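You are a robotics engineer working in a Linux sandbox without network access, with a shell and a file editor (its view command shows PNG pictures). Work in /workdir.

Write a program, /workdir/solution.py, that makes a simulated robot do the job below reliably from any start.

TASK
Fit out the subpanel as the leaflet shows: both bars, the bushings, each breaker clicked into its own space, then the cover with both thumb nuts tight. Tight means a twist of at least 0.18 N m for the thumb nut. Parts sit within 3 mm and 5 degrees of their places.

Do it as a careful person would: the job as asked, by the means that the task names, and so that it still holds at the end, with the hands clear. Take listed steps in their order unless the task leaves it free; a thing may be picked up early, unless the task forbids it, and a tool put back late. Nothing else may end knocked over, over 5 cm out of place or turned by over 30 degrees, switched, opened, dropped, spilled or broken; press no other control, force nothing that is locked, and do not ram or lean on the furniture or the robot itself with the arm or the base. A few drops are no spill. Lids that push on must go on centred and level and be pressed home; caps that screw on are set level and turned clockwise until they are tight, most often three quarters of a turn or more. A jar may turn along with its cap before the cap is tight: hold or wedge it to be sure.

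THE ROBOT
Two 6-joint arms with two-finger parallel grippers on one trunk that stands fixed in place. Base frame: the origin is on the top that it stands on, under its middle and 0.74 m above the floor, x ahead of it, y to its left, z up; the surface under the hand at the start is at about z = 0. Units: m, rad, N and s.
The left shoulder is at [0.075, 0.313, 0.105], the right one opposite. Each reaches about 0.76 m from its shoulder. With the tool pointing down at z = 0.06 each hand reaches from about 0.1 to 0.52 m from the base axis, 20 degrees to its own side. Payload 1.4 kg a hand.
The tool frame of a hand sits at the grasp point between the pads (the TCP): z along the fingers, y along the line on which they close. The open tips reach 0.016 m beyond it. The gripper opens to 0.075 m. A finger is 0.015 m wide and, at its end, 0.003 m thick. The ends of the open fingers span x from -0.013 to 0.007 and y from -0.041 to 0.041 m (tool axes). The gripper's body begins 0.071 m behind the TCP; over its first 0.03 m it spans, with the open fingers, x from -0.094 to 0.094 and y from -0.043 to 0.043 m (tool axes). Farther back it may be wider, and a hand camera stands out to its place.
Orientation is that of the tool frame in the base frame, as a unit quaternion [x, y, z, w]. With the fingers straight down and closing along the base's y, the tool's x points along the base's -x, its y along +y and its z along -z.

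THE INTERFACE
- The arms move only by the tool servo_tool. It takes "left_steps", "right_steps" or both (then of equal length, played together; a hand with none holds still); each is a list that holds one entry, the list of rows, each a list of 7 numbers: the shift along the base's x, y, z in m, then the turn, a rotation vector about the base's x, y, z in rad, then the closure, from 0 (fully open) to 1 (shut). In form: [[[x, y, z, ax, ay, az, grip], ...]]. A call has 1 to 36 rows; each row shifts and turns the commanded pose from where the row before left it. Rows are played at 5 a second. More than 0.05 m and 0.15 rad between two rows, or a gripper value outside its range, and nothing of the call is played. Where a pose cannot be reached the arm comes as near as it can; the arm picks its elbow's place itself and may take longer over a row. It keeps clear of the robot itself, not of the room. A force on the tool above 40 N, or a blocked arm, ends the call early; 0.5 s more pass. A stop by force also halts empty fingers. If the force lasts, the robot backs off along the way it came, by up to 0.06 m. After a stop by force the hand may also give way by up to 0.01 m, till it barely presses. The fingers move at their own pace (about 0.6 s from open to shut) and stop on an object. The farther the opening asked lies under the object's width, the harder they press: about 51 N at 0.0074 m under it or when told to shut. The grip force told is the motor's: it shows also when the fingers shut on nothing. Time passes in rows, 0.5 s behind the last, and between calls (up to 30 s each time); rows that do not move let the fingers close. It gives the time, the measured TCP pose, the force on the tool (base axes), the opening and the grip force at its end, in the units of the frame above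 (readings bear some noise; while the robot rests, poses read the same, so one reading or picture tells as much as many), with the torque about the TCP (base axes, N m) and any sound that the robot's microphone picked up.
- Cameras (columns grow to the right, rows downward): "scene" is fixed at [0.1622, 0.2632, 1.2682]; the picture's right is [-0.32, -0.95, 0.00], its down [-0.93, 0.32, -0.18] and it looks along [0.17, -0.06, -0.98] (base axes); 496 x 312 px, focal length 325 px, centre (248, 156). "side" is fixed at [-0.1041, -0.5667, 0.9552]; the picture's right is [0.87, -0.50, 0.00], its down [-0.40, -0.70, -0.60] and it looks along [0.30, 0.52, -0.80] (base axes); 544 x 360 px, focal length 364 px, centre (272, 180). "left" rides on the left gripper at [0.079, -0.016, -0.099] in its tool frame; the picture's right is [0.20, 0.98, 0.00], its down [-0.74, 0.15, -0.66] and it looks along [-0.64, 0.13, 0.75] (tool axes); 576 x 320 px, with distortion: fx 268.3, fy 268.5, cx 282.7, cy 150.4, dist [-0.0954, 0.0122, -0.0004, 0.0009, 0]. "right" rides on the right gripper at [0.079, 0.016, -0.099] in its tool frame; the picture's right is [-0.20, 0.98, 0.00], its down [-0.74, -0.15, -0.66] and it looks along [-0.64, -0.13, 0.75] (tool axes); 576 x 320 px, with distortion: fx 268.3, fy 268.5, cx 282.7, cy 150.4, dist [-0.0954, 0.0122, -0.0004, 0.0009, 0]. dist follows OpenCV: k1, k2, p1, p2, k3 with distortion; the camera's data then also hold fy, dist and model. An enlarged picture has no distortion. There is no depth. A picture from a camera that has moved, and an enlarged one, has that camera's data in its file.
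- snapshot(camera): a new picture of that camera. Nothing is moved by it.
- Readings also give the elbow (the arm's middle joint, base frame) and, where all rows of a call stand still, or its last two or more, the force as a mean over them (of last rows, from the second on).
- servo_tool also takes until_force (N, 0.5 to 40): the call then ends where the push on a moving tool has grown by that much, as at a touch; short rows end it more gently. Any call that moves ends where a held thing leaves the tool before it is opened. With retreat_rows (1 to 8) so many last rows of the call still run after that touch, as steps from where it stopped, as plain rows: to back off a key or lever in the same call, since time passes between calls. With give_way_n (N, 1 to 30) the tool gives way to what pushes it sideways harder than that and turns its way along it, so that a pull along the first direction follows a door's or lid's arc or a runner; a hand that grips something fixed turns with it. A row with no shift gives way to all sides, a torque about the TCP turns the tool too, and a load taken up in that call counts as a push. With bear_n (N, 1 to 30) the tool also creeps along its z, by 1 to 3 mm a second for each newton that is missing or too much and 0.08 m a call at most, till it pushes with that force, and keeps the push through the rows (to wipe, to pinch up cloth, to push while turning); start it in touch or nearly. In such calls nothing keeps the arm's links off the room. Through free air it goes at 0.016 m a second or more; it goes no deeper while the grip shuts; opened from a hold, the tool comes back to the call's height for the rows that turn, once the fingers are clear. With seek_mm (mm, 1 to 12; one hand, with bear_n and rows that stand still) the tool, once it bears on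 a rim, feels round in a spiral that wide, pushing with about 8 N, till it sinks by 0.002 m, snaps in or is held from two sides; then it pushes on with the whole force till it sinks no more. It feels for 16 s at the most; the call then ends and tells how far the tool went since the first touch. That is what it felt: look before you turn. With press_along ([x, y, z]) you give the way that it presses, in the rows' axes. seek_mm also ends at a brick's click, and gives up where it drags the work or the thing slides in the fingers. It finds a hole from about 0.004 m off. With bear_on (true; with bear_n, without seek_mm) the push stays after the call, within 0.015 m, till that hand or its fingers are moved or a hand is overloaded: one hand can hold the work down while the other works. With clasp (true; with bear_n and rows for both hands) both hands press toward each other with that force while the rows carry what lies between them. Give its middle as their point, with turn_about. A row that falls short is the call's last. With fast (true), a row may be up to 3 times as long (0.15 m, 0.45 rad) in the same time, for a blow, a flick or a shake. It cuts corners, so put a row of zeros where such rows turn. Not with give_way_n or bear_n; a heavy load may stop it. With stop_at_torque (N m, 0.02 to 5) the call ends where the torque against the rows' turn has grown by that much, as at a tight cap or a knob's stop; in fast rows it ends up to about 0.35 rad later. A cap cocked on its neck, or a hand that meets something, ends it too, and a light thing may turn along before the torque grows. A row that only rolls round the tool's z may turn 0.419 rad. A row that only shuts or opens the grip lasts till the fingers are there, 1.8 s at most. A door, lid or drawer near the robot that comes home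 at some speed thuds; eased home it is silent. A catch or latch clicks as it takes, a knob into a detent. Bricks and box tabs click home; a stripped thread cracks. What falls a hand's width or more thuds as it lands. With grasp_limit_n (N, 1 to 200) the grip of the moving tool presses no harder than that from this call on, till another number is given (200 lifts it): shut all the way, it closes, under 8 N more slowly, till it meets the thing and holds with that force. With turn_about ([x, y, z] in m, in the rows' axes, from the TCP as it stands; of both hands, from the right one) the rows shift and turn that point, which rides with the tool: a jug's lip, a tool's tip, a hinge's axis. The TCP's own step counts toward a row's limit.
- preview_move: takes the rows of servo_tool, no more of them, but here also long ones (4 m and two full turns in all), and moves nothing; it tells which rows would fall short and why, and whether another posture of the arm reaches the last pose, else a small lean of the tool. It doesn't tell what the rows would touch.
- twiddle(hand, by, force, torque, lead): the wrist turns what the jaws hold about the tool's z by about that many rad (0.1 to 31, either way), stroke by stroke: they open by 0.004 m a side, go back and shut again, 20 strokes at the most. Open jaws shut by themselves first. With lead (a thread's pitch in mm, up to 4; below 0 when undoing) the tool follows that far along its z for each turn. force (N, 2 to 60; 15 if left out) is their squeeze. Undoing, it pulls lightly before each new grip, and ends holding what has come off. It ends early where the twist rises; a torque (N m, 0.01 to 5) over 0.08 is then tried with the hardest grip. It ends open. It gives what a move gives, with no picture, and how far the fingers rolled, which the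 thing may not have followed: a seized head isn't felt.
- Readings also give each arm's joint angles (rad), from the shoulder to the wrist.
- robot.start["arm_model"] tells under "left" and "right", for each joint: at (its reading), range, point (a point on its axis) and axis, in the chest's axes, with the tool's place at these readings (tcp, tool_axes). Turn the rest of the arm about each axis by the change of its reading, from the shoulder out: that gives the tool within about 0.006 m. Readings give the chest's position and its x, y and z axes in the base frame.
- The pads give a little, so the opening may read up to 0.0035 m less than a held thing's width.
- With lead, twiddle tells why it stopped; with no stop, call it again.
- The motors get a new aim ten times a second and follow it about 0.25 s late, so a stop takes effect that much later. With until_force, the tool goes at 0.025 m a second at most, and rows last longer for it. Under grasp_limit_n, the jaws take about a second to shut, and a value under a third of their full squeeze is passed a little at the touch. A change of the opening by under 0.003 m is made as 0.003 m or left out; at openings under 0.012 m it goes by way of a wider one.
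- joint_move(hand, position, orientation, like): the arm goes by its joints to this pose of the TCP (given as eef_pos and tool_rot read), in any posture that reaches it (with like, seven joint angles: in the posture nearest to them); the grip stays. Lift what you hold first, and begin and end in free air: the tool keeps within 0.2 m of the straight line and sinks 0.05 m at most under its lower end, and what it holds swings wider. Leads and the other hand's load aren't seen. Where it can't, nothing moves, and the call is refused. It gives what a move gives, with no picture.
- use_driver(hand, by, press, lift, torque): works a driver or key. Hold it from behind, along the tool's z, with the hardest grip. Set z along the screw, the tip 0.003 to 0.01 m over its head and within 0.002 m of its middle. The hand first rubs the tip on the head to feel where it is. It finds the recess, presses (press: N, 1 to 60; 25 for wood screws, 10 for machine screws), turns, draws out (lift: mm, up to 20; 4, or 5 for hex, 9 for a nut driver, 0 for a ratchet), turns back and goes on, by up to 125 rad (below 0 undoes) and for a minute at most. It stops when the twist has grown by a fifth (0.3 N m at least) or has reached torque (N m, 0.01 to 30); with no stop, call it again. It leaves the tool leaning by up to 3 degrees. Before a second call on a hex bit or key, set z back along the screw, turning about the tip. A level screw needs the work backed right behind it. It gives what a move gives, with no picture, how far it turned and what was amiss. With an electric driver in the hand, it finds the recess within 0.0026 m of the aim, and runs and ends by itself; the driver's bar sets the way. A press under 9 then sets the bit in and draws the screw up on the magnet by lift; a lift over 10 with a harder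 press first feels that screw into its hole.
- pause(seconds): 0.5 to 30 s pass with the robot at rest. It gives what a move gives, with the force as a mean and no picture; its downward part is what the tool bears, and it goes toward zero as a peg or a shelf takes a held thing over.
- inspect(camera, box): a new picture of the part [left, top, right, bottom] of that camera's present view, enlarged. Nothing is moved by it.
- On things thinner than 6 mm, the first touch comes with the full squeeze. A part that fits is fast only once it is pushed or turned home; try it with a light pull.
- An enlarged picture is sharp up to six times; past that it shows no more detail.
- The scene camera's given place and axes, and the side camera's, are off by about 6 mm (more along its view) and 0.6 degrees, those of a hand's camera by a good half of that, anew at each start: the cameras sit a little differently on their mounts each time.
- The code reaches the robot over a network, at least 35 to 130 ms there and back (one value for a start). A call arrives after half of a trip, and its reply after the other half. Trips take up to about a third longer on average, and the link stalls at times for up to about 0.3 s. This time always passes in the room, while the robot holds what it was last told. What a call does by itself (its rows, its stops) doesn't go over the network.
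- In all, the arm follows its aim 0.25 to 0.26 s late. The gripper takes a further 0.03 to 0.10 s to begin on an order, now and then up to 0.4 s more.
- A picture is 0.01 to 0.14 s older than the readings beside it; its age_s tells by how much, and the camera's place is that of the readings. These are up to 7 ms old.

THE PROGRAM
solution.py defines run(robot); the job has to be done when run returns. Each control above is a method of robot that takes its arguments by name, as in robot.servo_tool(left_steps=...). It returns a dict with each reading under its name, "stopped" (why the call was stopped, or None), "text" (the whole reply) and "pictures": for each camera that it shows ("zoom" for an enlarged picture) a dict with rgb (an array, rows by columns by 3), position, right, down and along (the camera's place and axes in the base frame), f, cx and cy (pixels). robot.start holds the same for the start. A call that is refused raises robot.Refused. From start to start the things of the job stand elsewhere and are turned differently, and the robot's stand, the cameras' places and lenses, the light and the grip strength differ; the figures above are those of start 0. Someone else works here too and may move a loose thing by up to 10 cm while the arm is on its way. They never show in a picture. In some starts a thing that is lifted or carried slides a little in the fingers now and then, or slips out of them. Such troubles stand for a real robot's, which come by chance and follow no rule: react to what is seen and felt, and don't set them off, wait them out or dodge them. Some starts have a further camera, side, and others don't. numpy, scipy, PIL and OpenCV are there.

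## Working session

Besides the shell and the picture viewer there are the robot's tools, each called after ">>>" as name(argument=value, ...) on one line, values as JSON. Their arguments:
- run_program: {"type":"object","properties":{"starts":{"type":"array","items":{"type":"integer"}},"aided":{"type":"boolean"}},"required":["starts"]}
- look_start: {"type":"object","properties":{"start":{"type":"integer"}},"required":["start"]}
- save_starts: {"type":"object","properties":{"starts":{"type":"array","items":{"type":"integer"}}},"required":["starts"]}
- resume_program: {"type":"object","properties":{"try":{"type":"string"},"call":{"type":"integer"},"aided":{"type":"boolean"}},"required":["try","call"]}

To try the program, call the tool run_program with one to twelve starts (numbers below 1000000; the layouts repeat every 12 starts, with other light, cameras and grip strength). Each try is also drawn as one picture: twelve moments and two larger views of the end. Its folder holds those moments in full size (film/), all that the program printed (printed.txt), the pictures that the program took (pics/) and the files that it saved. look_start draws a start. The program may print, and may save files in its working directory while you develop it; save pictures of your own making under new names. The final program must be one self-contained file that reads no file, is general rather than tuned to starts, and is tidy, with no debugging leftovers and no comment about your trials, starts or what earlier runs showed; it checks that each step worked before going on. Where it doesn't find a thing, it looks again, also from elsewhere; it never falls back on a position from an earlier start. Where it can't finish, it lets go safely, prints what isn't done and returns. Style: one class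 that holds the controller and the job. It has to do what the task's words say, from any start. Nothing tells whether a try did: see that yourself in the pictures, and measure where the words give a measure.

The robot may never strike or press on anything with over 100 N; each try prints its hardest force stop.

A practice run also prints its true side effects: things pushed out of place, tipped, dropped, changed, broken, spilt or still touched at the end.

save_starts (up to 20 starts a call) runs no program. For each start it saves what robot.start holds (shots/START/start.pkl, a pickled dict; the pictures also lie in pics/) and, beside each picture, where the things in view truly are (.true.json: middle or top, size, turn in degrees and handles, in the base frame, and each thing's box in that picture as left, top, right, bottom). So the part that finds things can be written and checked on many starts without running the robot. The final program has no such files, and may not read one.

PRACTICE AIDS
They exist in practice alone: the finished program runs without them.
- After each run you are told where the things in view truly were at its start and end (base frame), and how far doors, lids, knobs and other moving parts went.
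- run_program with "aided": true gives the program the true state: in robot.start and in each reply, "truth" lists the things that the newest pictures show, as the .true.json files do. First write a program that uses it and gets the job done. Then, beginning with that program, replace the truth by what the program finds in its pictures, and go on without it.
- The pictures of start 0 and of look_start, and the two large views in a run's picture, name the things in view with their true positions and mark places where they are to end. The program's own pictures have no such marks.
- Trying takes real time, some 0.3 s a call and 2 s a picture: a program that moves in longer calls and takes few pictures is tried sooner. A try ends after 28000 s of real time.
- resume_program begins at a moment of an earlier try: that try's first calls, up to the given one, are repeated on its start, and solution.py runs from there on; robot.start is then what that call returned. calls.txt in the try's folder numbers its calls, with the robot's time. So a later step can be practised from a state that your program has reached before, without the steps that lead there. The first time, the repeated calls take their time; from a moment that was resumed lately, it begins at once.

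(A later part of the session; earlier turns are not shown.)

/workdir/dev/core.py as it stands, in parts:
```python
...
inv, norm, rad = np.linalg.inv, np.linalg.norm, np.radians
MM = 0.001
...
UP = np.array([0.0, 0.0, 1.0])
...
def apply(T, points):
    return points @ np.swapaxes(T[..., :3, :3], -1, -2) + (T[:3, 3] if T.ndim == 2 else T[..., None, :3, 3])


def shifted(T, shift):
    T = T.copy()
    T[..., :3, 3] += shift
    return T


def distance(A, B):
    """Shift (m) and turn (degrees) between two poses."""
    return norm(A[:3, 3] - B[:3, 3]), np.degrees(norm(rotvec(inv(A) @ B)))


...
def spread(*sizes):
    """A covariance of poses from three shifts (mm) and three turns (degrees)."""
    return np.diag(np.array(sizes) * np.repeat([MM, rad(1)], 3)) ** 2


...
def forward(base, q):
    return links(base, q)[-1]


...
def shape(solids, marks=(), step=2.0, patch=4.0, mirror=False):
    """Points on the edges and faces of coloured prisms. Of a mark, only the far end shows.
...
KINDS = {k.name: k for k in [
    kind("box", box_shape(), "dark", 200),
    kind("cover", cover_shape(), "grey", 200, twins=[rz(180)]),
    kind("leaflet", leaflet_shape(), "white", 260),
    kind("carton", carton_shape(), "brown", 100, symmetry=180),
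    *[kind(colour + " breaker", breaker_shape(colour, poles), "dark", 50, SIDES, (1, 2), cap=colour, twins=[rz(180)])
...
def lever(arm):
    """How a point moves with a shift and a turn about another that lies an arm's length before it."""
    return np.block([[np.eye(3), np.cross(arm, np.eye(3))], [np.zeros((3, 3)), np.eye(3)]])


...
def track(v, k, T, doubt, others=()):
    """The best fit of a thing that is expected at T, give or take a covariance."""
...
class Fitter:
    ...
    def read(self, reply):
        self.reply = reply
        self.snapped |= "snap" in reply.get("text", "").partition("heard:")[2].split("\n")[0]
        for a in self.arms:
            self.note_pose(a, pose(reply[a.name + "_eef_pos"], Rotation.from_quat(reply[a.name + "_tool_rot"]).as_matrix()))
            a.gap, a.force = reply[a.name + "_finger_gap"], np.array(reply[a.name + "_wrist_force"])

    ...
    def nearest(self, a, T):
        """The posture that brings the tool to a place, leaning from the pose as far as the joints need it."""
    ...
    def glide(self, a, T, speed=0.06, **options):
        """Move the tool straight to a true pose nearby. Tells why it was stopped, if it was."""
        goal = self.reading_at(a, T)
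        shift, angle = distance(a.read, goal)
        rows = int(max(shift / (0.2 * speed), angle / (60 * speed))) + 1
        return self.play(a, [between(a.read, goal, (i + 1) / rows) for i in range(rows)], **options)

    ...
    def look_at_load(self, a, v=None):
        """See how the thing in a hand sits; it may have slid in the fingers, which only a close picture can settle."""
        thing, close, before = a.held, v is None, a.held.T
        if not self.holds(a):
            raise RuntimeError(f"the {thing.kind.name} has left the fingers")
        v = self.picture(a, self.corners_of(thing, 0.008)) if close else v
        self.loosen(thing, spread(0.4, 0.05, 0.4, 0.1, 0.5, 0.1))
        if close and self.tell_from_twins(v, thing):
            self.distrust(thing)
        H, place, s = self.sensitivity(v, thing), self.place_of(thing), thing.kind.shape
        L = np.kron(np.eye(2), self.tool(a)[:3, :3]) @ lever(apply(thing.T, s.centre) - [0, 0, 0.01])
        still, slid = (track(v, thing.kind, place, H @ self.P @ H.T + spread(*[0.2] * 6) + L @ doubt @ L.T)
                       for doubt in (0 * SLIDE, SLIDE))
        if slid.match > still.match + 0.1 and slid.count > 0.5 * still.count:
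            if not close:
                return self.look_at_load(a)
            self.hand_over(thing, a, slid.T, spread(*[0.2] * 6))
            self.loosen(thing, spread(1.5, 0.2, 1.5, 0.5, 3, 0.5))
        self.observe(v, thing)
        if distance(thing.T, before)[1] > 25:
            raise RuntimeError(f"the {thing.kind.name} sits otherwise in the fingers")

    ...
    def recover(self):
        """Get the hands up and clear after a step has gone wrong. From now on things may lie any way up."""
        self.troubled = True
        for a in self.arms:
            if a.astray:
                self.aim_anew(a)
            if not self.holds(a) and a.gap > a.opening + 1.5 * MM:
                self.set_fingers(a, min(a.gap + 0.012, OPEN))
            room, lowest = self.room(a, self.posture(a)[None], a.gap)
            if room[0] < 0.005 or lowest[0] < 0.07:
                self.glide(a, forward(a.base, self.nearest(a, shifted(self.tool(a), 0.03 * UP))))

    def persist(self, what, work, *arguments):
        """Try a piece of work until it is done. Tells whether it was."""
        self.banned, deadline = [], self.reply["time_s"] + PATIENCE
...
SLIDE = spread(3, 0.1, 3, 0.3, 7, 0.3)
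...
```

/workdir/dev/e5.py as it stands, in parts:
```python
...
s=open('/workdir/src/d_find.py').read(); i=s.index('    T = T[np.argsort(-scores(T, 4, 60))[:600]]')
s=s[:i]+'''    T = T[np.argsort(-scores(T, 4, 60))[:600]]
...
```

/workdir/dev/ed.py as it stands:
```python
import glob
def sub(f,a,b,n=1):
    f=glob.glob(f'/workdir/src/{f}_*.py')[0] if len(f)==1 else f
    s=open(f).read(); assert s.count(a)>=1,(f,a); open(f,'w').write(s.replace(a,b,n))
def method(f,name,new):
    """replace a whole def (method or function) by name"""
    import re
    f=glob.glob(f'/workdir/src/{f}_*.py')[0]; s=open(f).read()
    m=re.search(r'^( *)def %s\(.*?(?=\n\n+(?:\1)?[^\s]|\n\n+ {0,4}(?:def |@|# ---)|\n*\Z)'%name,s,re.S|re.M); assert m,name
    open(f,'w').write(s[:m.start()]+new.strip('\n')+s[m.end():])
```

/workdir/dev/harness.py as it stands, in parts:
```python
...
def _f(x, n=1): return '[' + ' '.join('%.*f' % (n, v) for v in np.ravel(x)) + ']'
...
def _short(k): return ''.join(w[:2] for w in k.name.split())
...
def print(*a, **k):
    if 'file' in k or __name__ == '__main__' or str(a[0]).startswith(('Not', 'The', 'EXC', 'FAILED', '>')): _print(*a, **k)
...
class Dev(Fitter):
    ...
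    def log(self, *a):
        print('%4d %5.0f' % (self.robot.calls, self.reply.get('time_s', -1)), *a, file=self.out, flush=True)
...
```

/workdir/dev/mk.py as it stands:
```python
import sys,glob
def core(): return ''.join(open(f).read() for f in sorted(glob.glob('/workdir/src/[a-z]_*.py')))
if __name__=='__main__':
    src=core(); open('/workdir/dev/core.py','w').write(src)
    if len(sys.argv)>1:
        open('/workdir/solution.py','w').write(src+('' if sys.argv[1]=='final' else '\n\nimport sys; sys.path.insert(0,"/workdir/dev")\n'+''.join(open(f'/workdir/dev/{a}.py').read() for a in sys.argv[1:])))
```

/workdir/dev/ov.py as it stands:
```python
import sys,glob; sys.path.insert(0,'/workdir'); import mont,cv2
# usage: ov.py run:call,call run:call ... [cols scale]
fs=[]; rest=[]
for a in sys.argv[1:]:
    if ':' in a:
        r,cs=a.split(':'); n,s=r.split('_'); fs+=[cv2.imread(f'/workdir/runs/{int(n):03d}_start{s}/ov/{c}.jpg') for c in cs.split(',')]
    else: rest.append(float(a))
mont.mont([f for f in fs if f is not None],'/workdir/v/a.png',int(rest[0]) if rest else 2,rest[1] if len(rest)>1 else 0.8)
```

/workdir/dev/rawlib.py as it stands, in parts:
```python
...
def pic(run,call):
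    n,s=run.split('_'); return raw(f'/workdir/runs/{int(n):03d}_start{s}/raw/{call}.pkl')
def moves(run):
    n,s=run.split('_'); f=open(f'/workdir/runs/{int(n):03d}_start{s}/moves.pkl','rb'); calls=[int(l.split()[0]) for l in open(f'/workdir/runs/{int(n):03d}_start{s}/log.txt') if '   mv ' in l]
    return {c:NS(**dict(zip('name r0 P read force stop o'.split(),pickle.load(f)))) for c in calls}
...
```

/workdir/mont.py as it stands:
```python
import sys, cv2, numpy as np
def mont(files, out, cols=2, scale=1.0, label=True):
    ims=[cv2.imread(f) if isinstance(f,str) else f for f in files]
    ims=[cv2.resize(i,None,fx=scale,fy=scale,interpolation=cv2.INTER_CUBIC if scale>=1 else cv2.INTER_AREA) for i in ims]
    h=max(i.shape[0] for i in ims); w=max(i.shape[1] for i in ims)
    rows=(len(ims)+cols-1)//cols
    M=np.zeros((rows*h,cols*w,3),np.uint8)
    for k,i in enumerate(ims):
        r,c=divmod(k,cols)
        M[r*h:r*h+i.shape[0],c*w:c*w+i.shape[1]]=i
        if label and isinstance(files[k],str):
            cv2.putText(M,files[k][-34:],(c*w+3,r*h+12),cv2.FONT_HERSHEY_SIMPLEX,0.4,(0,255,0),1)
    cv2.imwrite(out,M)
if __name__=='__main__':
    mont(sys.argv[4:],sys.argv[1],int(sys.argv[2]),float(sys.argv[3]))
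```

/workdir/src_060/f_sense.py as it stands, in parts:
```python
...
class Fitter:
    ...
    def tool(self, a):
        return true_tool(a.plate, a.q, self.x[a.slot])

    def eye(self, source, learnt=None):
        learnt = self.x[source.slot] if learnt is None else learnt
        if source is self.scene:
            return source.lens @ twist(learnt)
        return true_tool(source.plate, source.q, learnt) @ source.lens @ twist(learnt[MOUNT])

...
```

```bash
cd /workdir/dev; cat sm.sh; N=22 W=135 ./sm.sh 060
```

```text
#!/bin/bash
# summary of a run: repeated troubles are counted
for d in "$@"; do for f in /workdir/runs/$d*/log.txt; do echo "== $f"; grep -h "LOCATE\|TWIN\|PUSH\|TROUBLE\|DROP\|FLIP\|FAILED\|SLID\|MARK end\|Traceback\|sits False" $f | sed 's/!! TROUBLE //; s/fitting the //; s/RuntimeError//; s/== MARK //' | cut -c1-${W:-120} | awk '{k=$0; sub(/^ *[0-9]+ +[0-9]+ /,"",k); if(k==p){n++}else{if(n)printf(" x%d",n+1); if(NR>1)print ""; printf("%s",$0); n=0}; p=k} END{if(n)printf(" x%d",n+1); print ""}' | head -${N:-25}; done; done
== /workdir/runs/060_start328/log.txt
 221   315 bushing ('the right arm finds no clear way') x2
1029  1380 end real 1615 cpu 153 pics 377 rss 793
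== /workdir/runs/060_start336/log.txt
  61   129   FLIP white breaker
  81   168 DROP neutral bar [245 211 84] box [298 150] stopped in row 12 (l of 12
  81   168 neutral bar ('the left arm was held up on its way: stopped in row 12 (left hand): the held thing left the tool; the commande
  99   210   LOCATE neutral bar score 2.53 [-11 81 28] up [0.0 -0.6 -0.8] true-err [3 -0 1] tilt 133 cpu 7
 134   324 neutral bar ('the neutral bar is not where it was') x2
 194   438 neutral bar ('the neutral bar has left the fingers')
 211   462 neutral bar ('the neutral bar is not where it was') x2
 468   791 DROP bushing [216 85 160] box [294 152] stopped in row 14 (l of 17
 468   791 bushing ('the left arm was held up on its way: stopped in row 14 (left hand): the held thing left the tool; the commanded po
 486   817   LOCATE bushing score 3.00 [-30 -39 19] up [1.0 -0.0 0.1] true-err [0 2 0] tilt 90 cpu 7
 492   863   TWIN bushing [1.0 0.0 -0.1] true-err [-0 1 0] tilt 90
 589  1014   SLID [0.3 -0.6 -18.2][3.9 -4.1 0.4]
 612  1043 DROP orange breaker [349 -128 156] box [294 152] stopped in row 7 (ri of 33
 612  1043 orange breaker ('the right arm was held up on its way: stopped in row 7 (right hand): the held thing left the tool; the comm
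 656  1111 DROP orange breaker [318 227 145] box [294 152] stopped in row 13 (l of 15
 656  1111 orange breaker ('the left arm was held up on its way: stopped in row 13 (left hand): the held thing left the tool; the comma
 673  1134   LOCATE orange breaker score 1.23 [32 54 49] up [-0.1 -1.0 -0.2] true-err [5 5 3] tilt 0 cpu 9
 676  1147 orange breaker ('the orange breaker is not where it was')
 693  1168   LOCATE orange breaker score 1.23 [32 60 43] up [-0.1 -1.0 -0.1] true-err [5 11 -4] tilt 0 cpu 8
 699  1196 orange breaker ('the left hand was held up: None')
 717  1218   LOCATE orange breaker score 2.98 [27 51 48] up [0.1 -0.0 1.0] true-err [1 2 1] tilt 0 cpu 8
 904  1494 DROP blue breaker [166 -75 42] box [294 152] stopped in row 3 (ri of 3
== /workdir/runs/060_start340/log.txt
 217   324 bushing ('the right arm finds no clear way')
1069  1424 end real 1664 cpu 152 pics 370 rss 793
== /workdir/runs/060_start343/log.txt
 373   501   SLID [0.2 -6.4 -1.0][-23.0 -0.2 0.1]
 375   504 yellow breaker ('the right hand was held up: None')
 387   511 yellow breaker ('the right arm was held up on its way: stopped in row 5 (right hand): the force on the tool passed its limit
 410   534 yellow breaker ('the yellow breaker is not where it was')
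1099  1480 end real 1734 cpu 113 pics 382 rss 793
== /workdir/runs/060_start344/log.txt
 117   185 ground bar ('the ground bar is not where it was') x2
1014  1394 end real 1634 cpu 153 pics 341 rss 568
== /workdir/runs/060_start347/log.txt
 546   720 DROP yellow breaker [262 -102 180] box [247 201] stopped in row 36 (r of 43
 546   720 yellow breaker ('the right arm was held up on its way: stopped in row 36 (right hand): the held thing left the tool; the com
 625   831   SLID [-0.2 -1.8 7.6][16.7 3.1 -0.8]
 651   873 DROP yellow breaker [200 -28 153] box [247 201] stopped in row 5 (le of 14
 651   873 yellow breaker ('the left arm was held up on its way: stopped in row 5 (left hand): the held thing left the tool; the comman
1056  1451 end real 1662 cpu 111 pics 349 rss 793
```

```bash
cd /workdir/dev; awk '$1>=352 && $1<=412' /workdir/runs/060_start343/log.txt | grep -v "  obs \|PIC" | cut -c1-175 | head -60
```

```text
 352   477   mv r 4 [263.5 -634.6 76.4] miss [-0.3 0.9 -0.2][0.3 -0.4 0.2] F [0 -0 0] gap 39.2    
 353   478   mv r 1 [264.4 -636.4 68.7] miss [0.4 -0.7 -0.9][-0.3 0.3 0.2] F [1 0 0] gap 39.2    
 354   478   mv r 1 [262.8 -636.2 70.7] miss [-1.1 -0.5 1.0][-0.2 0.3 -0.2] F [-2 1 -1] gap 39.2    
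 355   479   mv r 2 [263.8 -635.9 67.5] miss [-0.2 -0.2 1.8][-0.2 0.1 -0.2] F [0 -1 -0] gap 39.2  {'until_force': 10}  
 356   480   mv r 1 [262.5 -634.9 65.4] miss [-1.3 1.2 -2.5][-0.1 -0.1 0.3] F [2 -1 -0] gap 50.2    
 357   482   mv r 3 [262.3 -634.4 110.6] miss [-0.0 0.3 0.1][0.0 0.5 -0.1] F [1 -0 -0] gap 50.2    
 357   482 TAKE yellow breaker right axis 0  lean 6 [260 -640 0]
 358   485   mv r 10 [259.4 -642.6 113.0] miss [0.6 -1.7 1.9][-0.5 0.0 -0.3] F [0 -0 -0] gap 50.2    
 361   487   mv r 3 [256.9 -640.9 89.0] miss [-0.5 0.7 0.7][0.2 0.3 -0.1] F [1 -2 1] gap 66.2  {'until_force': 22}  
 362   488   mv r 2 [257.7 -641.1 73.2] miss [0.3 0.4 1.2][0.1 -0.4 0.1] F [-1 -0 1] gap 66.2  {'until_force': 20}  
 363   489   mv r 1 [258.0 -640.8 65.7] miss [0.6 0.6 -0.4][0.2 -0.4 0.1] F [-0 -0 0] gap 66.2    
 364   490   mv r 1 [258.0 -641.2 65.9] miss [0.6 0.3 -0.2][-0.1 0.0 0.3] F [-2 2 -2] gap 66.2    
 365   491   mv r 1 [257.6 -641.8 65.9] miss [-0.5 -0.6 0.1][-0.1 -0.0 -0.1] F [-0 -0 1] gap 39.2    
 366   492   mv r 2 [257.2 -641.0 91.5] miss [-0.3 0.5 -4.2][0.3 0.2 -0.0] F [-0 -0 -2] gap 39.2    
 367   492   in hand vs grasp [-1.2 -0.0 0.2][0.0 -0.0 0.0]
 368   498   mv r 27 [323.7 -266.3 116.3] miss [-1.1 -2.6 1.5][-0.3 0.5 0.1] F [1 -1 -0] gap 39.2    
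 370   500   mv r 2 [325.6 -261.9 97.2] miss [0.8 -0.7 0.5][-0.0 0.1 -0.1] F [1 -0 -0] gap 39.2  {'until_force': 20}  
 371   501   mv r 1 [324.5 -258.3 92.9] miss [-0.3 0.4 -0.3][-0.1 -0.1 0.0] F [1 0 -1] gap 39.2    
 371   501   FIT lined [-0.3 0.3 14.2] [-0.1 -0.1 0.0]
 373   501   SLID [0.2 -6.4 -1.0][-23.0 -0.2 0.1]
 374   503   mv r 7 [324.2 -275.9 86.1] miss [-0.1 -10.2 -8.4][-4.3 0.4 0.1] F [-2 -5 1] gap 39.2    
 374   503   TEXT [-0.348 0.062 2.051 1.141 -0.429 1.168] [-0.349 0.059 0.000 2.053 1.140 1.141 1.168] ["right joints allow a turn about the tool's z of: [0.873, -3.491]"]
 375   504   mv r 2 [324.3 -274.8 86.8] miss [-0.1 -9.0 -7.7][-3.6 0.5 0.2] F [-1 -8 1] gap 39.4    
 375   504   TEXT [-0.349 0.068 2.048 1.147 -0.438 1.163] [-0.349 0.068 0.000 2.047 1.147 1.134 1.162] ["right joints allow a turn about the tool's z of: [0.873, -3.491]"]
 375   504 !! TROUBLE fitting the yellow breaker RuntimeError('the right hand was held up: None')
 375   504 RECOVER
 377   506   mv r 3 [324.4 -277.2 133.4] miss [0.7 0.5 0.5][-0.0 -0.0 0.1] F [0 -0 -2] gap 39.2    
 387   511   mv r 5 [323.2 -275.8 130.3] miss [-1.9 -5.3 13.8][-0.4 -0.5 -0.6] F [-2 -2 4] gap 39.4   stopped in row 5 (right hand): the force on the tool passed its limit at 
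 387   511 !! TROUBLE fitting the yellow breaker RuntimeError('the right arm was held up on its way: stopped in row 5 (right hand): the force on the tool passed its limit at 4
 387   511 RECOVER
 388   512   mv r 3 [322.3 -278.2 157.3] miss [-0.9 -2.6 -3.1][-0.4 0.6 0.1] F [-1 1 -3] gap 39.4    stops so far: 1, the hardest at 42 N
 397   512 PUT [120 -99 0]
 400   525   mv r 48 [113.0 -99.7 114.6] miss [-2.7 0.7 1.2][-0.1 0.4 0.4] F [1 0 1] gap 39.4    stops so far: 1, the hardest at 42 N
 403   527   mv r 4 [115.7 -99.8 78.3] miss [-0.3 0.4 -0.3][-0.0 0.1 -0.3] F [0 0 1] gap 39.4    stops so far: 1, the hardest at 42 N
 404   528   mv r 1 [116.1 -100.5 72.7] miss [0.1 -0.4 1.0][-0.0 -0.0 -0.1] F [0 0 -0] gap 39.4    stops so far: 1, the hardest at 42 N
 405   529   mv r 2 [116.3 -100.7 67.3] miss [0.3 -0.5 -0.4][-0.0 -0.0 -0.2] F [-0 1 -1] gap 39.4  {'until_force': 10}  stops so far: 1, the hardest at 42 N
 406   530   mv r 1 [117.7 -99.8 68.0] miss [1.4 0.6 0.4][0.1 -0.7 0.3] F [-1 0 0] gap 50.4    stops so far: 1, the hardest at 42 N
 407   531   mv r 3 [116.9 -99.3 111.4] miss [-0.9 0.5 -1.6][0.1 0.1 0.0] F [0 -0 -0] gap 50.4    stops so far: 1, the hardest at 42 N
 407   531 TAKE yellow breaker right axis 0  lean 12 [120 -100 0]
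 409   534   mv r 7 [122.7 -99.3 114.3] miss [2.1 0.3 2.8][0.6 -0.6 -0.2] F [-0 0 1] gap 50.4    stops so far: 1, the hardest at 42 N
 410   534   ADOPT yellow breaker [140 -94 12] up [0.0 1.0 0.0] score 2.32
 410   534 !! TROUBLE fitting the yellow breaker RuntimeError('the yellow breaker is not where it was')
 410   534 RECOVER
 412   546   mv r 47 [-174.8 -642.2 227.8] miss [-0.3 0.8 -0.8][0.0 0.4 0.1] F [2 2 -2] gap 50.4    stops so far: 1, the hardest at 42 N
```

```bash
cd /workdir/dev; awk '$1>=205 && $1<=240' /workdir/runs/060_start340/log.txt | grep -v "  obs \|PIC" | cut -c1-200 | head -30
```

```text
 205   309 TAKE bushing right axis 1  lean 10 [302 -532 -0]
 206   312   mv r 1 [-167.6 -639.8 228.7] miss [-0.1 0.0 0.1][-0.0 0.0 -0.0] F [1 2 -0] gap 24.4    
 207   317   mv r 20 [304.2 -531.5 66.6] miss [0.6 -3.5 0.3][0.1 -0.3 0.3] F [-0 0 0] gap 24.4    
 210   319   mv r 2 [302.1 -527.8 44.0] miss [-1.8 0.4 0.5][-0.1 0.2 0.5] F [0 -1 1] gap 42.2  {'until_force': 22}  
 211   320   mv r 2 [303.7 -528.1 27.7] miss [-0.2 0.1 0.3][-0.0 -0.1 -0.4] F [0 0 1] gap 42.2  {'until_force': 20}  
 212   321   mv r 1 [304.2 -527.6 20.0] miss [0.3 0.6 -1.4][-0.1 0.1 -0.3] F [1 -3 -0] gap 42.2    
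 213   322   mv r 1 [304.4 -529.6 21.8] miss [0.5 -1.4 0.5][-0.2 -0.1 -0.1] F [-1 0 -0] gap 42.2    
 214   323   mv r 1 [303.6 -528.9 21.3] miss [-0.8 0.7 -0.6][0.0 0.2 -0.0] F [-0 -1 0] gap 15.2    
 215   324   mv r 2 [302.5 -528.1 49.9] miss [-1.1 0.7 -1.3][0.0 0.0 -0.0] F [0 -0 -2] gap 15.2    
 216   324   in hand vs grasp [0.3 -0.1 0.2][-0.1 -0.1 -0.2]
 217   324   HELDBACK 1 of 24 leeway 2.2
 217   324 !! TROUBLE fitting the bushing RuntimeError('the right arm finds no clear way')
 217   324 RECOVER
 218   326   mv r 3 [303.3 -527.5 79.5] miss [0.5 1.0 -0.6][-0.0 0.0 0.1] F [0 -0 -1] gap 15.2    
 227   326 PUT [80 -103 0]
 229   334   mv r 29 [78.4 -106.5 69.5] miss [0.5 -0.4 2.8][-0.2 0.0 -0.4] F [0 0 0] gap 15.2    
 232   336   mv r 4 [78.4 -107.4 32.3] miss [0.5 -1.4 0.6][-0.1 0.1 -0.1] F [1 1 1] gap 15.2    
 233   337   mv r 1 [77.3 -106.6 24.2] miss [-0.9 -0.5 -0.4][0.1 -0.2 0.3] F [-0 0 0] gap 15.2    
 234   338   mv r 1 [77.6 -105.9 21.4] miss [-0.6 0.2 0.7][-0.0 -0.2 0.2] F [1 -0 7] gap 15.2  {'until_force': 10}  
 235   338   mv r 1 [78.0 -106.0 20.1] miss [0.5 -0.2 -1.3][0.2 0.1 -0.1] F [-0 1 1] gap 26.3    
 236   340   mv r 3 [78.0 -106.0 63.4] miss [0.0 0.0 -1.6][0.2 0.0 0.1] F [-0 -0 -1] gap 26.3    
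 236   340 TAKE bushing left axis 1  lean 30 [80 -103 0]
 238   349   mv r 37 [-168.8 -641.9 227.7] miss [-0.6 1.4 0.7][0.3 -0.1 0.1] F [-2 -2 2] gap 26.3    
 239   350   mv l 1 [-173.7 644.8 229.5] miss [-0.4 -0.3 0.0][0.0 -0.0 0.1] F [1 -1 -0] gap 27.0    
```

```bash
cd /workdir/dev; export OMP_NUM_THREADS=1; awk '$1>=371 && $1<=389' /workdir/runs/060_start343/log.txt | grep "obs\|PIC\|HELD" | cut -c1-175 | head -30; sed -n '376,390p' /workdir/runs/060_start343/calls.txt | cut -c1-150; python3 ov.py 60_343:372,373 2 1.0; python3 - <<'E'
exec(open('/workdir/dev/rawlib.py').read())
M=moves('60_343')
for c in (374,377,387):
    m=M[c]; print(c,len(m.P),_f(m.r0[:3,3]/MM),_f(m.r0[:3,2],2),[(_f(T[:3,3]/MM,0),_f(T[:3,2],2)) for T in m.P[:8]],_f(m.read[:3,3]/MM),m.stop)
E
```

```text
 372   501 PIC right f 228
 372   501   obs bo T True n628 m0.81 s1 [0.3 0.6 0.4][-0.1 -0.1 0.1]  
 373   501 PIC right f 494
 373   501   obs yebr H True n136 m0.61 s0 [0.1 -0.2 -0.2][-0.2 -0.2 -0.1]  true-err [5 -6 -2] tilt 0
 386   506 PIC scene f 958
 386   506   obs bo T True n1072 m0.77 s0 [0.0 0.2 0.3][0.0 -0.1 -0.0]  
 386   506   obs co T True n973 m0.83 s0 [-0.0 -0.0 0.2][-0.0 0.0 -0.0] j2.21 sh1.00 true-err [2 1 -0] tilt 0
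 386   506   obs whbr T True n366 m0.80 s0 [-0.0 -0.2 -0.4][-0.1 -0.0 0.0] j2.11 sh1.00 true-err [7 -1 0] tilt 90
 386   506   obs whbr T True n144 m0.91 s0 [0.0 -0.0 -0.1][0.0 -0.0 -0.0] j2.21 sh0.50 true-err [5 0 0] tilt 90
 386   506   obs yebr T True n243 m0.82 s0 [0.1 0.2 -0.3][0.0 -0.0 -0.1] j2.16 sh0.80 true-err [6 0 0] tilt 90
 386   506   obs blbr T True n354 m0.89 s0 [0.1 -0.1 -0.2][-0.0 0.0 -0.0] j2.25 sh1.00 true-err [6 -1 0] tilt 90
 386   506   obs nu T True n101 m0.94 s0 [-0.0 0.0 0.1][-0.0 -0.0 -0.1] j2.31 sh1.00 true-err [8 -1 -0] tilt 0
 386   506   obs nu T True n100 m0.86 s0 [-0.0 -0.0 0.0][-0.0 -0.0 0.1] j2.25 sh1.00 true-err [7 -0 -0] tilt 0
 386   506   obs yebr T True n172 m0.82 s0 [-0.0 -0.0 -0.1][-0.1 -0.0 -0.1] j2.02 sh0.50 true-err [4 2 0] tilt 90
376 505.2 s joint_move
377 506.5 s servo_tool
378 506.6 s inspect
379 506.7 s inspect
380 506.8 s inspect
381 506.9 s inspect
382 507.0 s inspect
383 507.1 s inspect
384 507.2 s inspect
385 507.3 s inspect
386 507.4 s inspect
387 510.8 s servo_tool
388 512.0 s servo_tool
389 512.1 s inspect
390 512.2 s inspect
374 3 [320.6 -260.0 96.8] [0.06 0.12 -0.99] [('[319 -268 97]', '[0.05 0.39 -0.92]'), ('[319 -270 97]', '[0.05 0.44 -0.89]'), ('[319 -271 97]', '[0.05 0.49 -0.87]')] [318.6 -281.3 88.4] None
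377 3 [318.2 -283.1 105.1] [0.04 0.42 -0.91] [('[318 -283 115]', '[0.04 0.42 -0.91]'), ('[318 -283 125]', '[0.04 0.42 -0.91]'), ('[318 -283 135]', '[0.04 0.42 -0.91]')] [319.1 -282.5 135.7] None
387 3 [319.1 -282.5 135.7] [0.04 0.42 -0.91] [('[319 -278 124]', '[0.05 0.47 -0.88]'), ('[319 -277 120]', '[0.05 0.48 -0.87]'), ('[319 -276 119]', '[0.05 0.49 -0.87]')] [317.4 -281.5 132.5] stopped in row 5 (right hand): the force on the tool passed its limit at 42 N (the readings are from after the stop); the commanded pose is now the measured one
```

View /workdir/v/a.png

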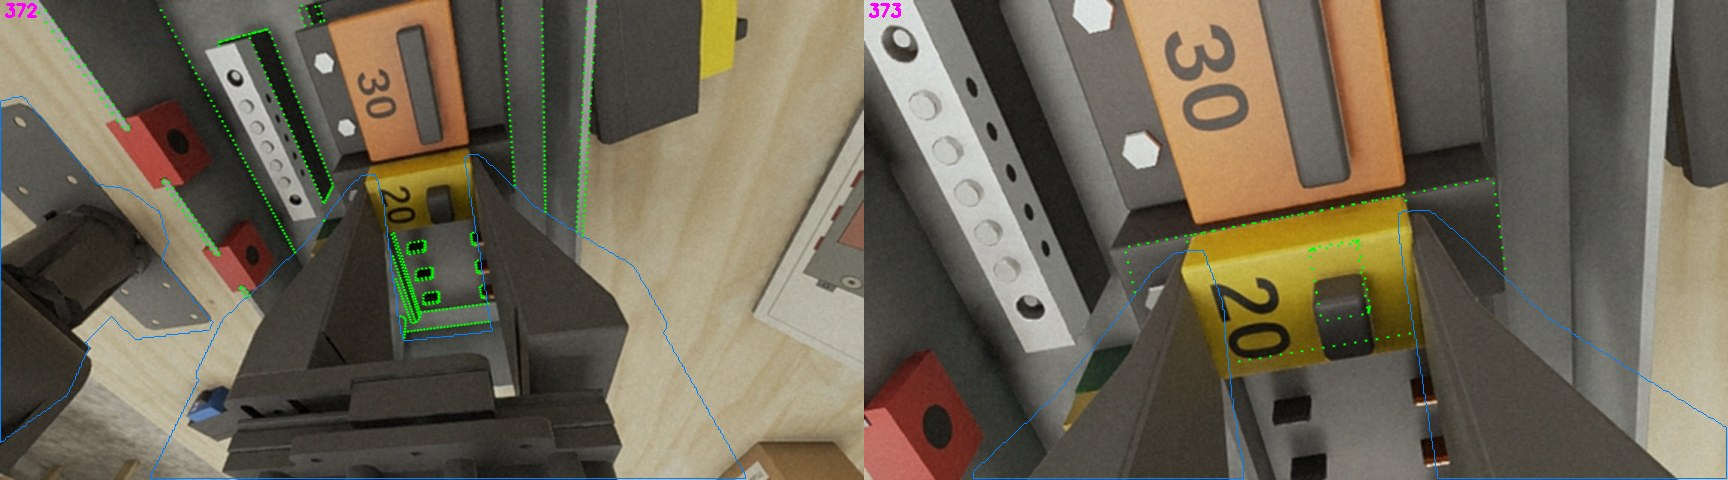

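```bash
cd /workdir; sed -n '/^def track/,/^def [a-su-z]/p' src/d_find.py; sed -n '/def observe/,/def check/p' src/f_sense.py; grep -n "def picture" -A32 dev/harness.py | cut -c1-220; cat dev/t_held.py | cut -c1-200 | head -30
```

```text
def track(v, k, T, doubt, others=()):
    """The best fit of a thing that is expected at T, give or take a covariance."""
    s, rng, starts = k.shape, np.random.default_rng(0), [T]
    i = seen_edges(v, s, T, others)
    if len(i) < 12:
        return fit(v, s, T, doubt, (2,), others)
    i = i[::max(1, len(i) // 120)]
    centre, root = apply(T, s.centre), np.linalg.cholesky(doubt)
    uv, n = edge_normals(v, s, T, i)
    layer = np.round(np.arctan2(n[:, 1], n[:, 0]) * 8 / np.pi).astype(int) % 8
    rates = pixel_rates(v, apply(T, s.edge[i]), centre) @ root
    wander = np.sqrt((rates ** 2).sum((1, 2)).mean())
    if wander > 1.2:
        points, tint, share = facing_spots(v, s, T, 80)
        spots, spot_rates = pixels(v, points), pixel_rates(v, points, centre) @ root
        draws, width = 1.5 * rng.normal(size=(int(min(150 * wander, 3000)), 6)), 1.5
        for blur in [b for b in (6, 3) if b < wander / 2] + [1.5, 1.5]:
            scores = lookup(strokes(v, blur), layer, uv + np.moveaxis(rates @ draws.T, -1, 0)).mean(1) * blur / 1.5
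            if v.odds is not None:
                scores += 0.3 * lookup(v.odds, tint, spots + np.moveaxis(spot_rates @ draws.T, -1, 0)) @ share
            best = draws[np.argsort(0.001 * (draws ** 2).sum(1) - scores)[:20]]
            width *= 0.45
            draws = np.vstack([best, np.repeat(best, 25, 0) + width * rng.normal(size=(500, 6))])
        picked = [np.zeros(6)]
        for draw in best:
            if len(picked) < 3 and all(np.sqrt(((rates @ (draw - old)) ** 2).sum(1).mean()) > 2.5 for old in picked):
                picked.append(draw)
        starts = [about(centre, root @ draw) @ T for draw in picked]
    fits = [fit(v, s, start, 4 * doubt, (5, 3, 2) if wander > 1.2 else (3, 2), others, T) for start in starts]
    for f in fits:
        off = apart(s, f.T, T)
        f.surprise = off @ np.linalg.solve(doubt, off)
    return max(fits, key=lambda f: f.match - 0.002 * f.surprise)


# ---------------------------------------------------------------- finding things that fell and lie anyhow

def relief(v, shapes):
    def observe(self, v, thing):
        """Find a thing near where it is expected and learn from it. True if it is there, None if it is out of sight."""
        k, place, H, others = thing.kind, self.place_of(thing), self.sensitivity(v, thing), self.covering(v, thing)
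        doubt = H @ self.P @ H.T + spread(*[0.2] * 6)
        found = track(v, k, place, doubt, others)
        found.seen = None if found.count < 25 else found.match > 0.3
        if v.odds is not None and thing.flat and thing is not self.box:
            found.verdict = verdict = judge(v, k, found.T, others)
            found.seen = True if plausible(verdict, -0.4) else False if verdict.shown > 0.6 else None
            if found.seen and verdict.score < CERTAIN and verdict.shown > 0.6:
                found.seen = judge(v, k, polish(v, k, found.T, 12, 12).T, others).score < verdict.score + 0.25
        if found.seen and k.cap and thing.parent is not self.box:
            thing.votes = min(thing.votes + toggle_vote(v, k.shape, found.T, others), 1.2)
            if thing.votes < 0:
                thing.T, thing.votes = thing.T @ rz(180), 1 - thing.votes
                return self.observe(v, thing)
        if found.seen:
            noise = inv(found.info + inv(spread(*[300] * 6)))
            off = (np.eye(6) + noise @ inv(4 * doubt)) @ apart(k.shape, found.T, place)
            noise = noise * (1 + found.count / 150) + spread(*[0.15] * 6)
            found.surprise = off @ np.linalg.solve(doubt + noise, off)
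            self.learn(H, off, (doubt + noise) * max(1, found.surprise / 20))
            v.T = self.eye(v.source)
        return found

    def tell_from_twins(self, v, thing):
        """See in a close picture whether a small part is turned over in a way that hardly shows. Tells whether it is."""
        k, place, H, others = thing.kind, self.place_of(thing), self.sensitivity(v, thing), self.covering(v, thing)
        if k.cap or k.name == "cover":
            return False
        doubt = H @ self.P @ H.T + spread(0.5, 0.5, 0.5, 0.6, 0.6, 0.6)
        found = track(v, k, place, doubt, others)
        twins = [settled(k, found.T @ twin) if thing.flat else found.T @ twin for twin in k.twins]
        scores = np.array([f.count * (f.match - 0.4) for f in (track(v, k, T, doubt, others) for T in twins)])
        least = max(found.count * (found.match - 0.32), 10)
        if k.family == "bar":
            scores += [300 * marks_vote(v, found.T @ twin, others) for twin in k.twins]
            least += 300 * marks_vote(v, found.T, others) + 150
        if scores.max() < least:
            return False
        thing.T = thing.T @ inv(found.T) @ twins[scores.argmax()]
        return True

    def check(self, v, first=()):
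42:    def picture(self, source, around=None):
43-        self.flush(); v = super().picture(source, around); self.shown = (self.robot.calls, v, [])
44-        self.log('PIC', source.name, 'f %.0f' % v.f)
45-        if self.SAVE:
46-            os.makedirs('raw', exist_ok=True)
47-            _P(open('raw/%d.pkl' % self.robot.calls, 'wb')).dump(dict(jpg=cv2.imencode('.jpg', v.rgb, [cv2.IMWRITE_JPEG_QUALITY, 97, cv2.IMWRITE_JPEG_SAMPLING_FACTOR, cv2.IMWRITE_JPEG_SAMPLING_FACTOR_444])[1], T=v.T, 
48-                tool=None if source is self.scene else self.tool(source), gap=getattr(source, 'gap', 0), truth=self.robot.truth,
49-                things=[(t.kind, self.place_of(t), 'table' if t.parent is None else 'box' if t.parent is self.box else 'hand', (lambda H: H @ self.P @ H.T)(self.sensitivity(v, t))) for t in self.things]))
50-        return v
51-    def true_error(self, thing):
52-        c = apply(self.place_of(thing), thing.kind.shape.centre); tr = [t for t in self.robot.truth or [] if thing.kind.name in t['name'].replace('double ', '')]
53-        if not tr: return ''
54-        t = min(tr, key=lambda t: norm(c - t['centre'])); return 'true-err ' + _f((c - t['centre']) / MM, 0) + ' tilt %s' % t['tilt']
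55-    def observe(self, v, thing):
56-        old, eye = self.place_of(thing), v.T; f = super().observe(v, thing); s = thing.kind.shape
57-        if distance(old, self.place_of(thing))[1] > 150: self.log('  FLIP', thing.kind.name); return f
58-        if f.count:
59-            w = NS(**{**vars(v), 'T': eye}); self.shown and self.shown[2].append((pixels(w, apply(f.T, s.edge[seen_edges(w, s, f.T, self.covering(w, thing))])), (0, 255, 0) if f.seen else (0, 0, 255)))
60-            j = getattr(f, 'verdict', None)
61-            self.log('  obs', _short(thing.kind), 'T' if thing.parent is None else 'B' if thing.parent is self.box else 'H', f.seen, 'n%d m%.2f s%.0f' % (f.count, f.match, getattr(f, 'surprise', -1)), _p(apart(s, f.T,
62-        return f
63-    def play(self, a, poses, origin=None, **o):
64-        r0 = a.read; r = super().play(a, poses, origin, **o); pickle.dump((a.name, r0, np.array(poses[-3:]), a.read, a.force, r, o), open('moves.pkl', 'ab')); txt = self.reply['text']
65-        odd = [l for l in txt.split('\n') if not l.startswith(('left', 'right', 'time_s', 'chest', 'truth', 'stopped'))]
66-        self.log('  mv', a.name[0], len(poses), _f(self.tool(a)[:3, 3] / MM), 'miss', _p(np.r_[a.read[:3, 3] - poses[-1][:3, 3], rotvec(a.read @ inv(poses[-1]))]), 'F', _f(a.force, 0), 'gap %.1f' % (a.gap / MM), 'tz %
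67-        if not r and not o and distance(a.read, poses[-1])[0] > 0.008 and a.force[2] < 8: self.log('  TEXT', _f(a.q, 3), _f(self.reply[a.name + '_joint angles'], 3), [l[:400] for l in txt.split('\n') if not l.startswi
68-        if r and 'left the tool' in r: self.log('DROP', a.held and a.held.kind.name, _f(self.tool(a)[:3, 3] / MM, 0), 'box', _f(self.box.T[:2, 3] / MM, 0), r[:20], 'of', len(poses))
69-        return r
70-    def take(self, a, thing, g):
71-        self.log('TAKE', thing.kind.name, a.name, 'axis', g.axis, 'odd' * g.odd, 'lean %.0f' % np.degrees(np.arccos(np.clip(-(self.place_of(thing) @ g.pick)[2, 2], -1, 1))), _f(self.place_of(thing)[:3, 3] / MM, 0))
72-        r = super().take(a, thing, g); self.log('  in hand vs grasp', _p(untwist(thing.T @ g.G))) if r else self.log('  REPLAN'); return r
73-    def plan_shift(self, thing):
74-        a, g = super().plan_shift(thing); g and self.log('DRAG', thing.kind.name, a.name, 'top' if g.on_top else 'side', _f(thing.T[:3, 3] / MM, 0), _f(g.direction, 1), 'z', _f((thing.T @ g.G)[:3, 2], 2), 'open %.0f' 
exec(open('/workdir/dev/rawlib.py').read())
import sys
for run in sys.argv[1:]:
    f=open(f'/workdir/runs/{run}/moves.pkl','rb'); n=0
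    st=_U(open(sorted(glob.glob(f'/workdir/runs/{run}/state_*.pkl'))[0],'rb')).load(); base={a.name:a.base for a in st['arms']}
    while True:
        try: name,r0,poses,r1,F,why,o=pickle.load(f)
        except EOFError: break
        n+=1; sh,an=distance(r1,poses[-1])
        if sh>0.009:
            qa,qb=inverse(base[name],poses[-1])[0],inverse(base[name],r1)[0]
            print(n,name[0],_f(r1[:3,3]/MM,0),'miss %.0f %.1f'%(sh/MM,an),'F',_f(F,0),'want',_f(qa,2),'got-want',_f(qb-qa,3),(why or '')[:30])
```

```bash
cd /workdir/dev; export OMP_NUM_THREADS=1 OPENBLAS_NUM_THREADS=1; sed -n '/def picture/,/def sensitivity/p' ../src/f_sense.py | head -50; grep -n "SLID" harness.py | cut -c1-400; cat > t_slid.py <<'E'
exec(open('/workdir/dev/rawlib.py').read())
def hyp(v):
    k,place,_,P=next(t for t in v.d.things if t[2]=='hand'); k=KINDS[k.name]; tool=v.d.tool; T=inv(tool)@place; s=k.shape
    L=np.kron(np.eye(2),tool[:3,:3])@lever(apply(T,s.centre)-[0,0,0.01]); P=P+L@spread(0.4,0.05,0.4,0.1,0.5,0.1)@L.T
    tr=[t for t in v.d.truth or [] if k.name in t['name'].replace('double ','')]; c=apply(place,s.centre); tr=min(tr,key=lambda t:norm(c-t['centre'])) if tr else None
    return k,place,[P+spread(*[0.2]*6)+L@d@L.T for d in (0*SLIDE,SLIDE)],tr
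tilt=lambda T:np.degrees(np.arccos(np.clip(T[2,2],-1,1)))
def events(runs):
    for d in sorted(glob.glob('/workdir/runs/'+runs)):
        for l in open(d+'/log.txt'):
            if 'SLID' in l and os.path.exists(d+'/raw/%s.pkl'%l.split()[0]): yield d.split('/')[-1].replace('start','')[1:],int(l.split()[0])
if sys.argv[0].endswith('t_slid.py'):
  for run,c in events(sys.argv[1]):
    v=pic(run,c)
    if not any(t[2]=='hand' for t in v.d.things): continue
    k,place,D,tr=hyp(v); a,b=(track(v,k,place,x) for x in D)
    print(run,c,_short(k),'still n%d m%.2f tilt %.0f | slid n%d m%.2f tilt %.0f'%(a.count,a.match,tilt(a.T),b.count,b.match,tilt(b.T)),'by %.0f/%.0f'%(distance(a.T,b.T)[0]/MM,distance(a.T,b.T)[1]),'true tilt',tr and tr['tilt'],tr and ' '.join(_f((apply(f.T,k.shape.centre)-tr['centre'])/MM,0) for f in (a,b)))
E
python3 t_slid.py "0[56]*" 2>&1 | tail -50
```

```text
    def picture(self, source, around=None):
        """A picture with the robot masked out. A hand's camera can zoom in round some points."""
        if source is self.scene:
            tiles = [[self.shot(source, np.r_[source.size * (i, j), source.size * (i + 1, j + 1)] / 3)
                      for i in range(3)] for j in range(3)]
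            v = view({**tiles[0][0], "rgb": stitched([[tile["rgb"] for tile in row] for row in tiles])})
        else:
            low, size = np.zeros(2), source.size
            if around is not None:
                uv = pixels(NS(T=self.eye(source), f=source.f, c=source.c), around).clip(0, size)
                finest = source.f / norm(around.mean(0) - self.eye(source)[:3, 3]) / 3300
                size = size * ((np.ptp(uv, axis=0) + 24) / size).max().clip(min(finest, 1), 1)
                low = ((uv.min(0) + uv.max(0) - size) / 2).clip(0, source.size - size)
            v = view(self.shot(source, np.r_[low, low + size]))
            self.note_pose(source, v.T @ inv(source.lens))
        v.source, v.T = source, self.eye(source)
        v.rates = rates(lambda learnt: untwist(self.eye(source, learnt) @ inv(v.T)), self.x[source.slot])
        bodies = TRUNK + [apply(a.plate, FOOT.corners) for a in self.arms]
        for a in self.arms:
            parts = arm_bodies(self.skeleton(a, self.posture(a)), a.name, a.gap)
            bodies += parts[:3] if a is source else parts
        blot(v, bodies, 0 if source is not self.scene else 5 if self.busy else 16)
        if source is not self.scene:
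            blot(v, [apply(self.tool(source), body) for body in hand_bodies(source.name, source.gap)[:-2]], int(v.f / 90))
        return v

    def covering(self, v, thing):
        """The shapes and places of the things that may hide part of one in a picture."""
        def outline(t):
            uv = pixels(v, apply(self.place_of(t), t.kind.shape.corners))
            return uv.min(0), uv.max(0)
        low, high = outline(thing)
        return [(t.kind.shape, self.place_of(t)) for t in self.things if t is not thing and not t.lost
                and (outline(t)[0] < high).all() and (outline(t)[1] > low).all()]

    def sensitivity(self, v, thing):
96:        if parent is thing.parent and parent in self.arms: self.log('  SLID', _p(apart(thing.kind.shape, place, self.place_of(thing))))
54_214 109 neba still n52 m0.70 tilt 91 | slid n53 m0.82 tilt 91 by 2/1 true tilt 90 [1 -3 -2] [1 -3 -3]
54_238 109 neba still n126 m0.54 tilt 1 | slid n75 m0.65 tilt 10 by 4/8 true tilt 0 [2 -4 1] [0 -3 2]
54_238 112 neba still n59 m0.39 tilt 89 | slid n81 m0.53 tilt 81 by 2/8 true tilt 79 [1 -5 -1] [1 -4 -2]
57_301 374 yebr still n171 m0.29 tilt 2 | slid n149 m0.83 tilt 1 by 5/1 true tilt 2 [-2 -2 5] [-2 0 0]
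57_301 681 yebr still n131 m0.73 tilt 3 | slid n132 m0.89 tilt 3 by 3/1 true tilt 3 [-1 -3 3] [-1 -3 -0]
57_305 108 grba still n206 m0.70 tilt 7 | slid n198 m0.80 tilt 7 by 2/2 true tilt 7 [1 2 0] [0 3 2]
57_308 844 whbr still n225 m0.39 tilt 90 | slid n237 m0.66 tilt 74 by 5/15 true tilt 73 [-1 4 -5] [-3 3 -1]
58_322 340 bu still n125 m0.38 tilt 70 | slid n132 m0.68 tilt 58 by 9/12 true tilt 90 [1 6 7] [1 11 3]
58_322 353 bu still n94 m0.38 tilt 24 | slid n104 m0.51 tilt 27 by 8/3 true tilt 54 [11 -2 2] [9 -2 -6]
59_331 584 blbr still n142 m0.45 tilt 88 | slid n118 m0.65 tilt 83 by 5/4 true tilt 89 [5 -6 -1] [5 -7 -3]
59_331 844 whbr still n162 m0.52 tilt 2 | slid n154 m0.88 tilt 3 by 2/2 true tilt 1 [5 1 3] [5 1 1]
59_331 1094 nu still n38 m0.32 tilt 36 | slid n38 m0.49 tilt 41 by 1/5 true tilt 144 [3 -0 4] [2 0 3]
59_331 1160 nu still n60 m0.46 tilt 90 | slid n62 m0.57 tilt 91 by 4/1 true tilt 90 [2 0 -1] [2 -0 -5]
59_332 77 neba still n108 m0.74 tilt 0 | slid n96 m0.79 tilt 8 by 7/8 true tilt 1 [-6 0 2] [-6 2 -4]
59_332 428 bu still n83 m0.76 tilt 90 | slid n104 m0.87 tilt 93 by 0/3 true tilt 90 [-3 -0 1] [-4 -0 0]
60_336 589 orbr still n254 m0.25 tilt 88 | slid n248 m0.41 tilt 84 by 20/4 true tilt 90 [-6 -3 28] [-5 -2 10]
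60_343 373 yebr still n219 m0.61 tilt 1 | slid n228 m0.73 tilt 23 by 18/22 true tilt 0 [4 1 -1] [4 -4 1]
60_347 625 yebr still n260 m0.42 tilt 90 | slid n138 m0.94 tilt 73 by 6/17 true tilt 73 [3 1 -5] [3 -0 -1]
```

```bash
cd /workdir/dev; export OMP_NUM_THREADS=1 OPENBLAS_NUM_THREADS=1; python3 - <<'E'
from ed import *
sub('h','if slid.match > still.match + 0.1 and slid.count','if slid.match > still.match + 0.08 + 0.007 * distance(slid.T, still.T)[1] and slid.count')
sub('h','''                self.glide(a, forward(a.base, self.nearest(a, shifted(self.tool(a), 0.03 * UP))))
''','''                self.glide(a, forward(a.base, self.nearest(a, shifted(self.tool(a), 0.03 * UP))))
            if a.held:
                self.look_at_load(a)
''')
E
python3 mk.py harness full sab; awk '$1>=904' /workdir/runs/060_start336/log.txt | grep "LOCATE\|TWIN\|PUSH\|TROUBLE\|DROP\|FLIP\|FAILED\|SLID\|sits False" | cut -c1-130; cat sab.py | cut -c1-220
```

```text
 904  1494 DROP blue breaker [166 -75 42] box [294 152] stopped in row 3 (ri of 3
 904  1494 !! TROUBLE fitting the blue breaker RuntimeError('the right hand was held up: stopped in row 3 (right hand): the held t
1094  1792 DROP yellow breaker [475 121 128] box [294 152] stopped in row 5 (ri of 31
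1094  1792 !! TROUBLE fitting the yellow breaker RuntimeError('the right arm was held up on its way: stopped in row 5 (right hand)
1409  2237 !! TROUBLE fitting the nut RuntimeError('the right arm finds no clear way')
class Sab(Dev):
    LIMIT, SAME, TRIES = 4200, 4, 7
    def line_up(self, a, seat, entry):
        key = (a.held.kind.name, tuple(np.round(seat[:2, 3], 3))); done = vars(self).setdefault('dropped', set())
        rng = vars(self).setdefault('luck', np.random.default_rng(int(os.getcwd().split('start')[-1])))
        if key not in done and rng.random() < SHARE[_START // 1000].get(a.held.kind.family, 0):
            T0 = self.held_at(a, seat, entry)
            for _ in range(200):
                T = T0.copy(); T[:3, :3] = rz(rng.uniform(-30, 30))[:3, :3] @ T[:3, :3]
                T[:3, 3] = apply(self.box.T, np.array([rng.uniform(-0.1, 0.09), rng.uniform(-0.15, 0.15), 0]))
                T[2, 3] += rng.uniform(0.08, 0.11) + 0.02 * (a.held.kind.name in ('nut', 'cover')) - apply(T @ a.held.T, a.held.kind.shape.corners)[:, 2].min()
                q, m = inverse(a.base, T)
                if m > 0.15 and self.room(a, q[None], OPEN, beside=self.parking(self.other(a)))[0][0] > 0.01: break
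            self.travel(a, q); done.add(key); self.log('DROP sabotage', a.held.kind.name, 'in box at', _f(apply(inv(self.box.T), T[:3, 3]) / MM, 0))
            self.set_fingers(a, min(a.gap + 0.02, OPEN)); self.set_fingers(a, 0.0)
            raise RuntimeError('sabotage')
        done.add(key); super().line_up(a, seat, entry)
    def recover(self):
        self.count = vars(self).get('count', 0) + 1
        if self.count > self.TRIES: raise StopIteration
        super().recover()
    def persist(self, *a):
        self.count = 0; return super().persist(*a)
_locate = locate
def locate(views, shapes, k, patch, rng):
    t = time.process_time(); f = _locate(views, shapes, k, patch, rng); F = _F[0]
    os.makedirs('loc', exist_ok=True); n = F.robot.calls
    _P(open('loc/%d.pkl' % n, 'wb')).dump(dict(k=k, patch=patch, T=f.T, score=f.score, truth=F.robot.truth, things=[(t.kind, F.place_of(t)) for t in F.things if not t.lost],
        views=[dict(rgb=v.rgb, T=v.T, f=v.f, c=v.c, blind=v.blind) for v in views], backdrop=F.backdrop.astype(np.float16), sil=F.silhouettes(views[0])))
    F.log('  LOCATE', k.name, 'score %.2f' % f.score, _f(apply(inv(F.box.T) @ f.T, k.shape.centre) / MM, 0), 'up', _f(f.T[2, :3]), F.true_error(NS(kind=k, T=f.T, parent=None)), 'cpu %.0f' % (time.process_time() - t)); re
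_F = []
def guarded(body, robot, state=None):
    F = (Sab if _START >= 1000 else Dev)(robot, state); _F.append(F)
    try: body(F)
    except Exception as e:
        F.log(traceback.format_exc()); print('EXC', repr(e)[:200])
    F.mark('end')
_go_on = body
def body(F):
    if _START < 1000: return _go_on(F)
    try: F.work()
    finally: F.cal()
_START = int(os.getcwd().split('start')[-1])
SHARE = {1: dict(breaker=0.5, bushing=0.2, nut=0.6), 2: dict(cover=1, nut=0.6), 3: dict(bar=1, bushing=0.6)}
```

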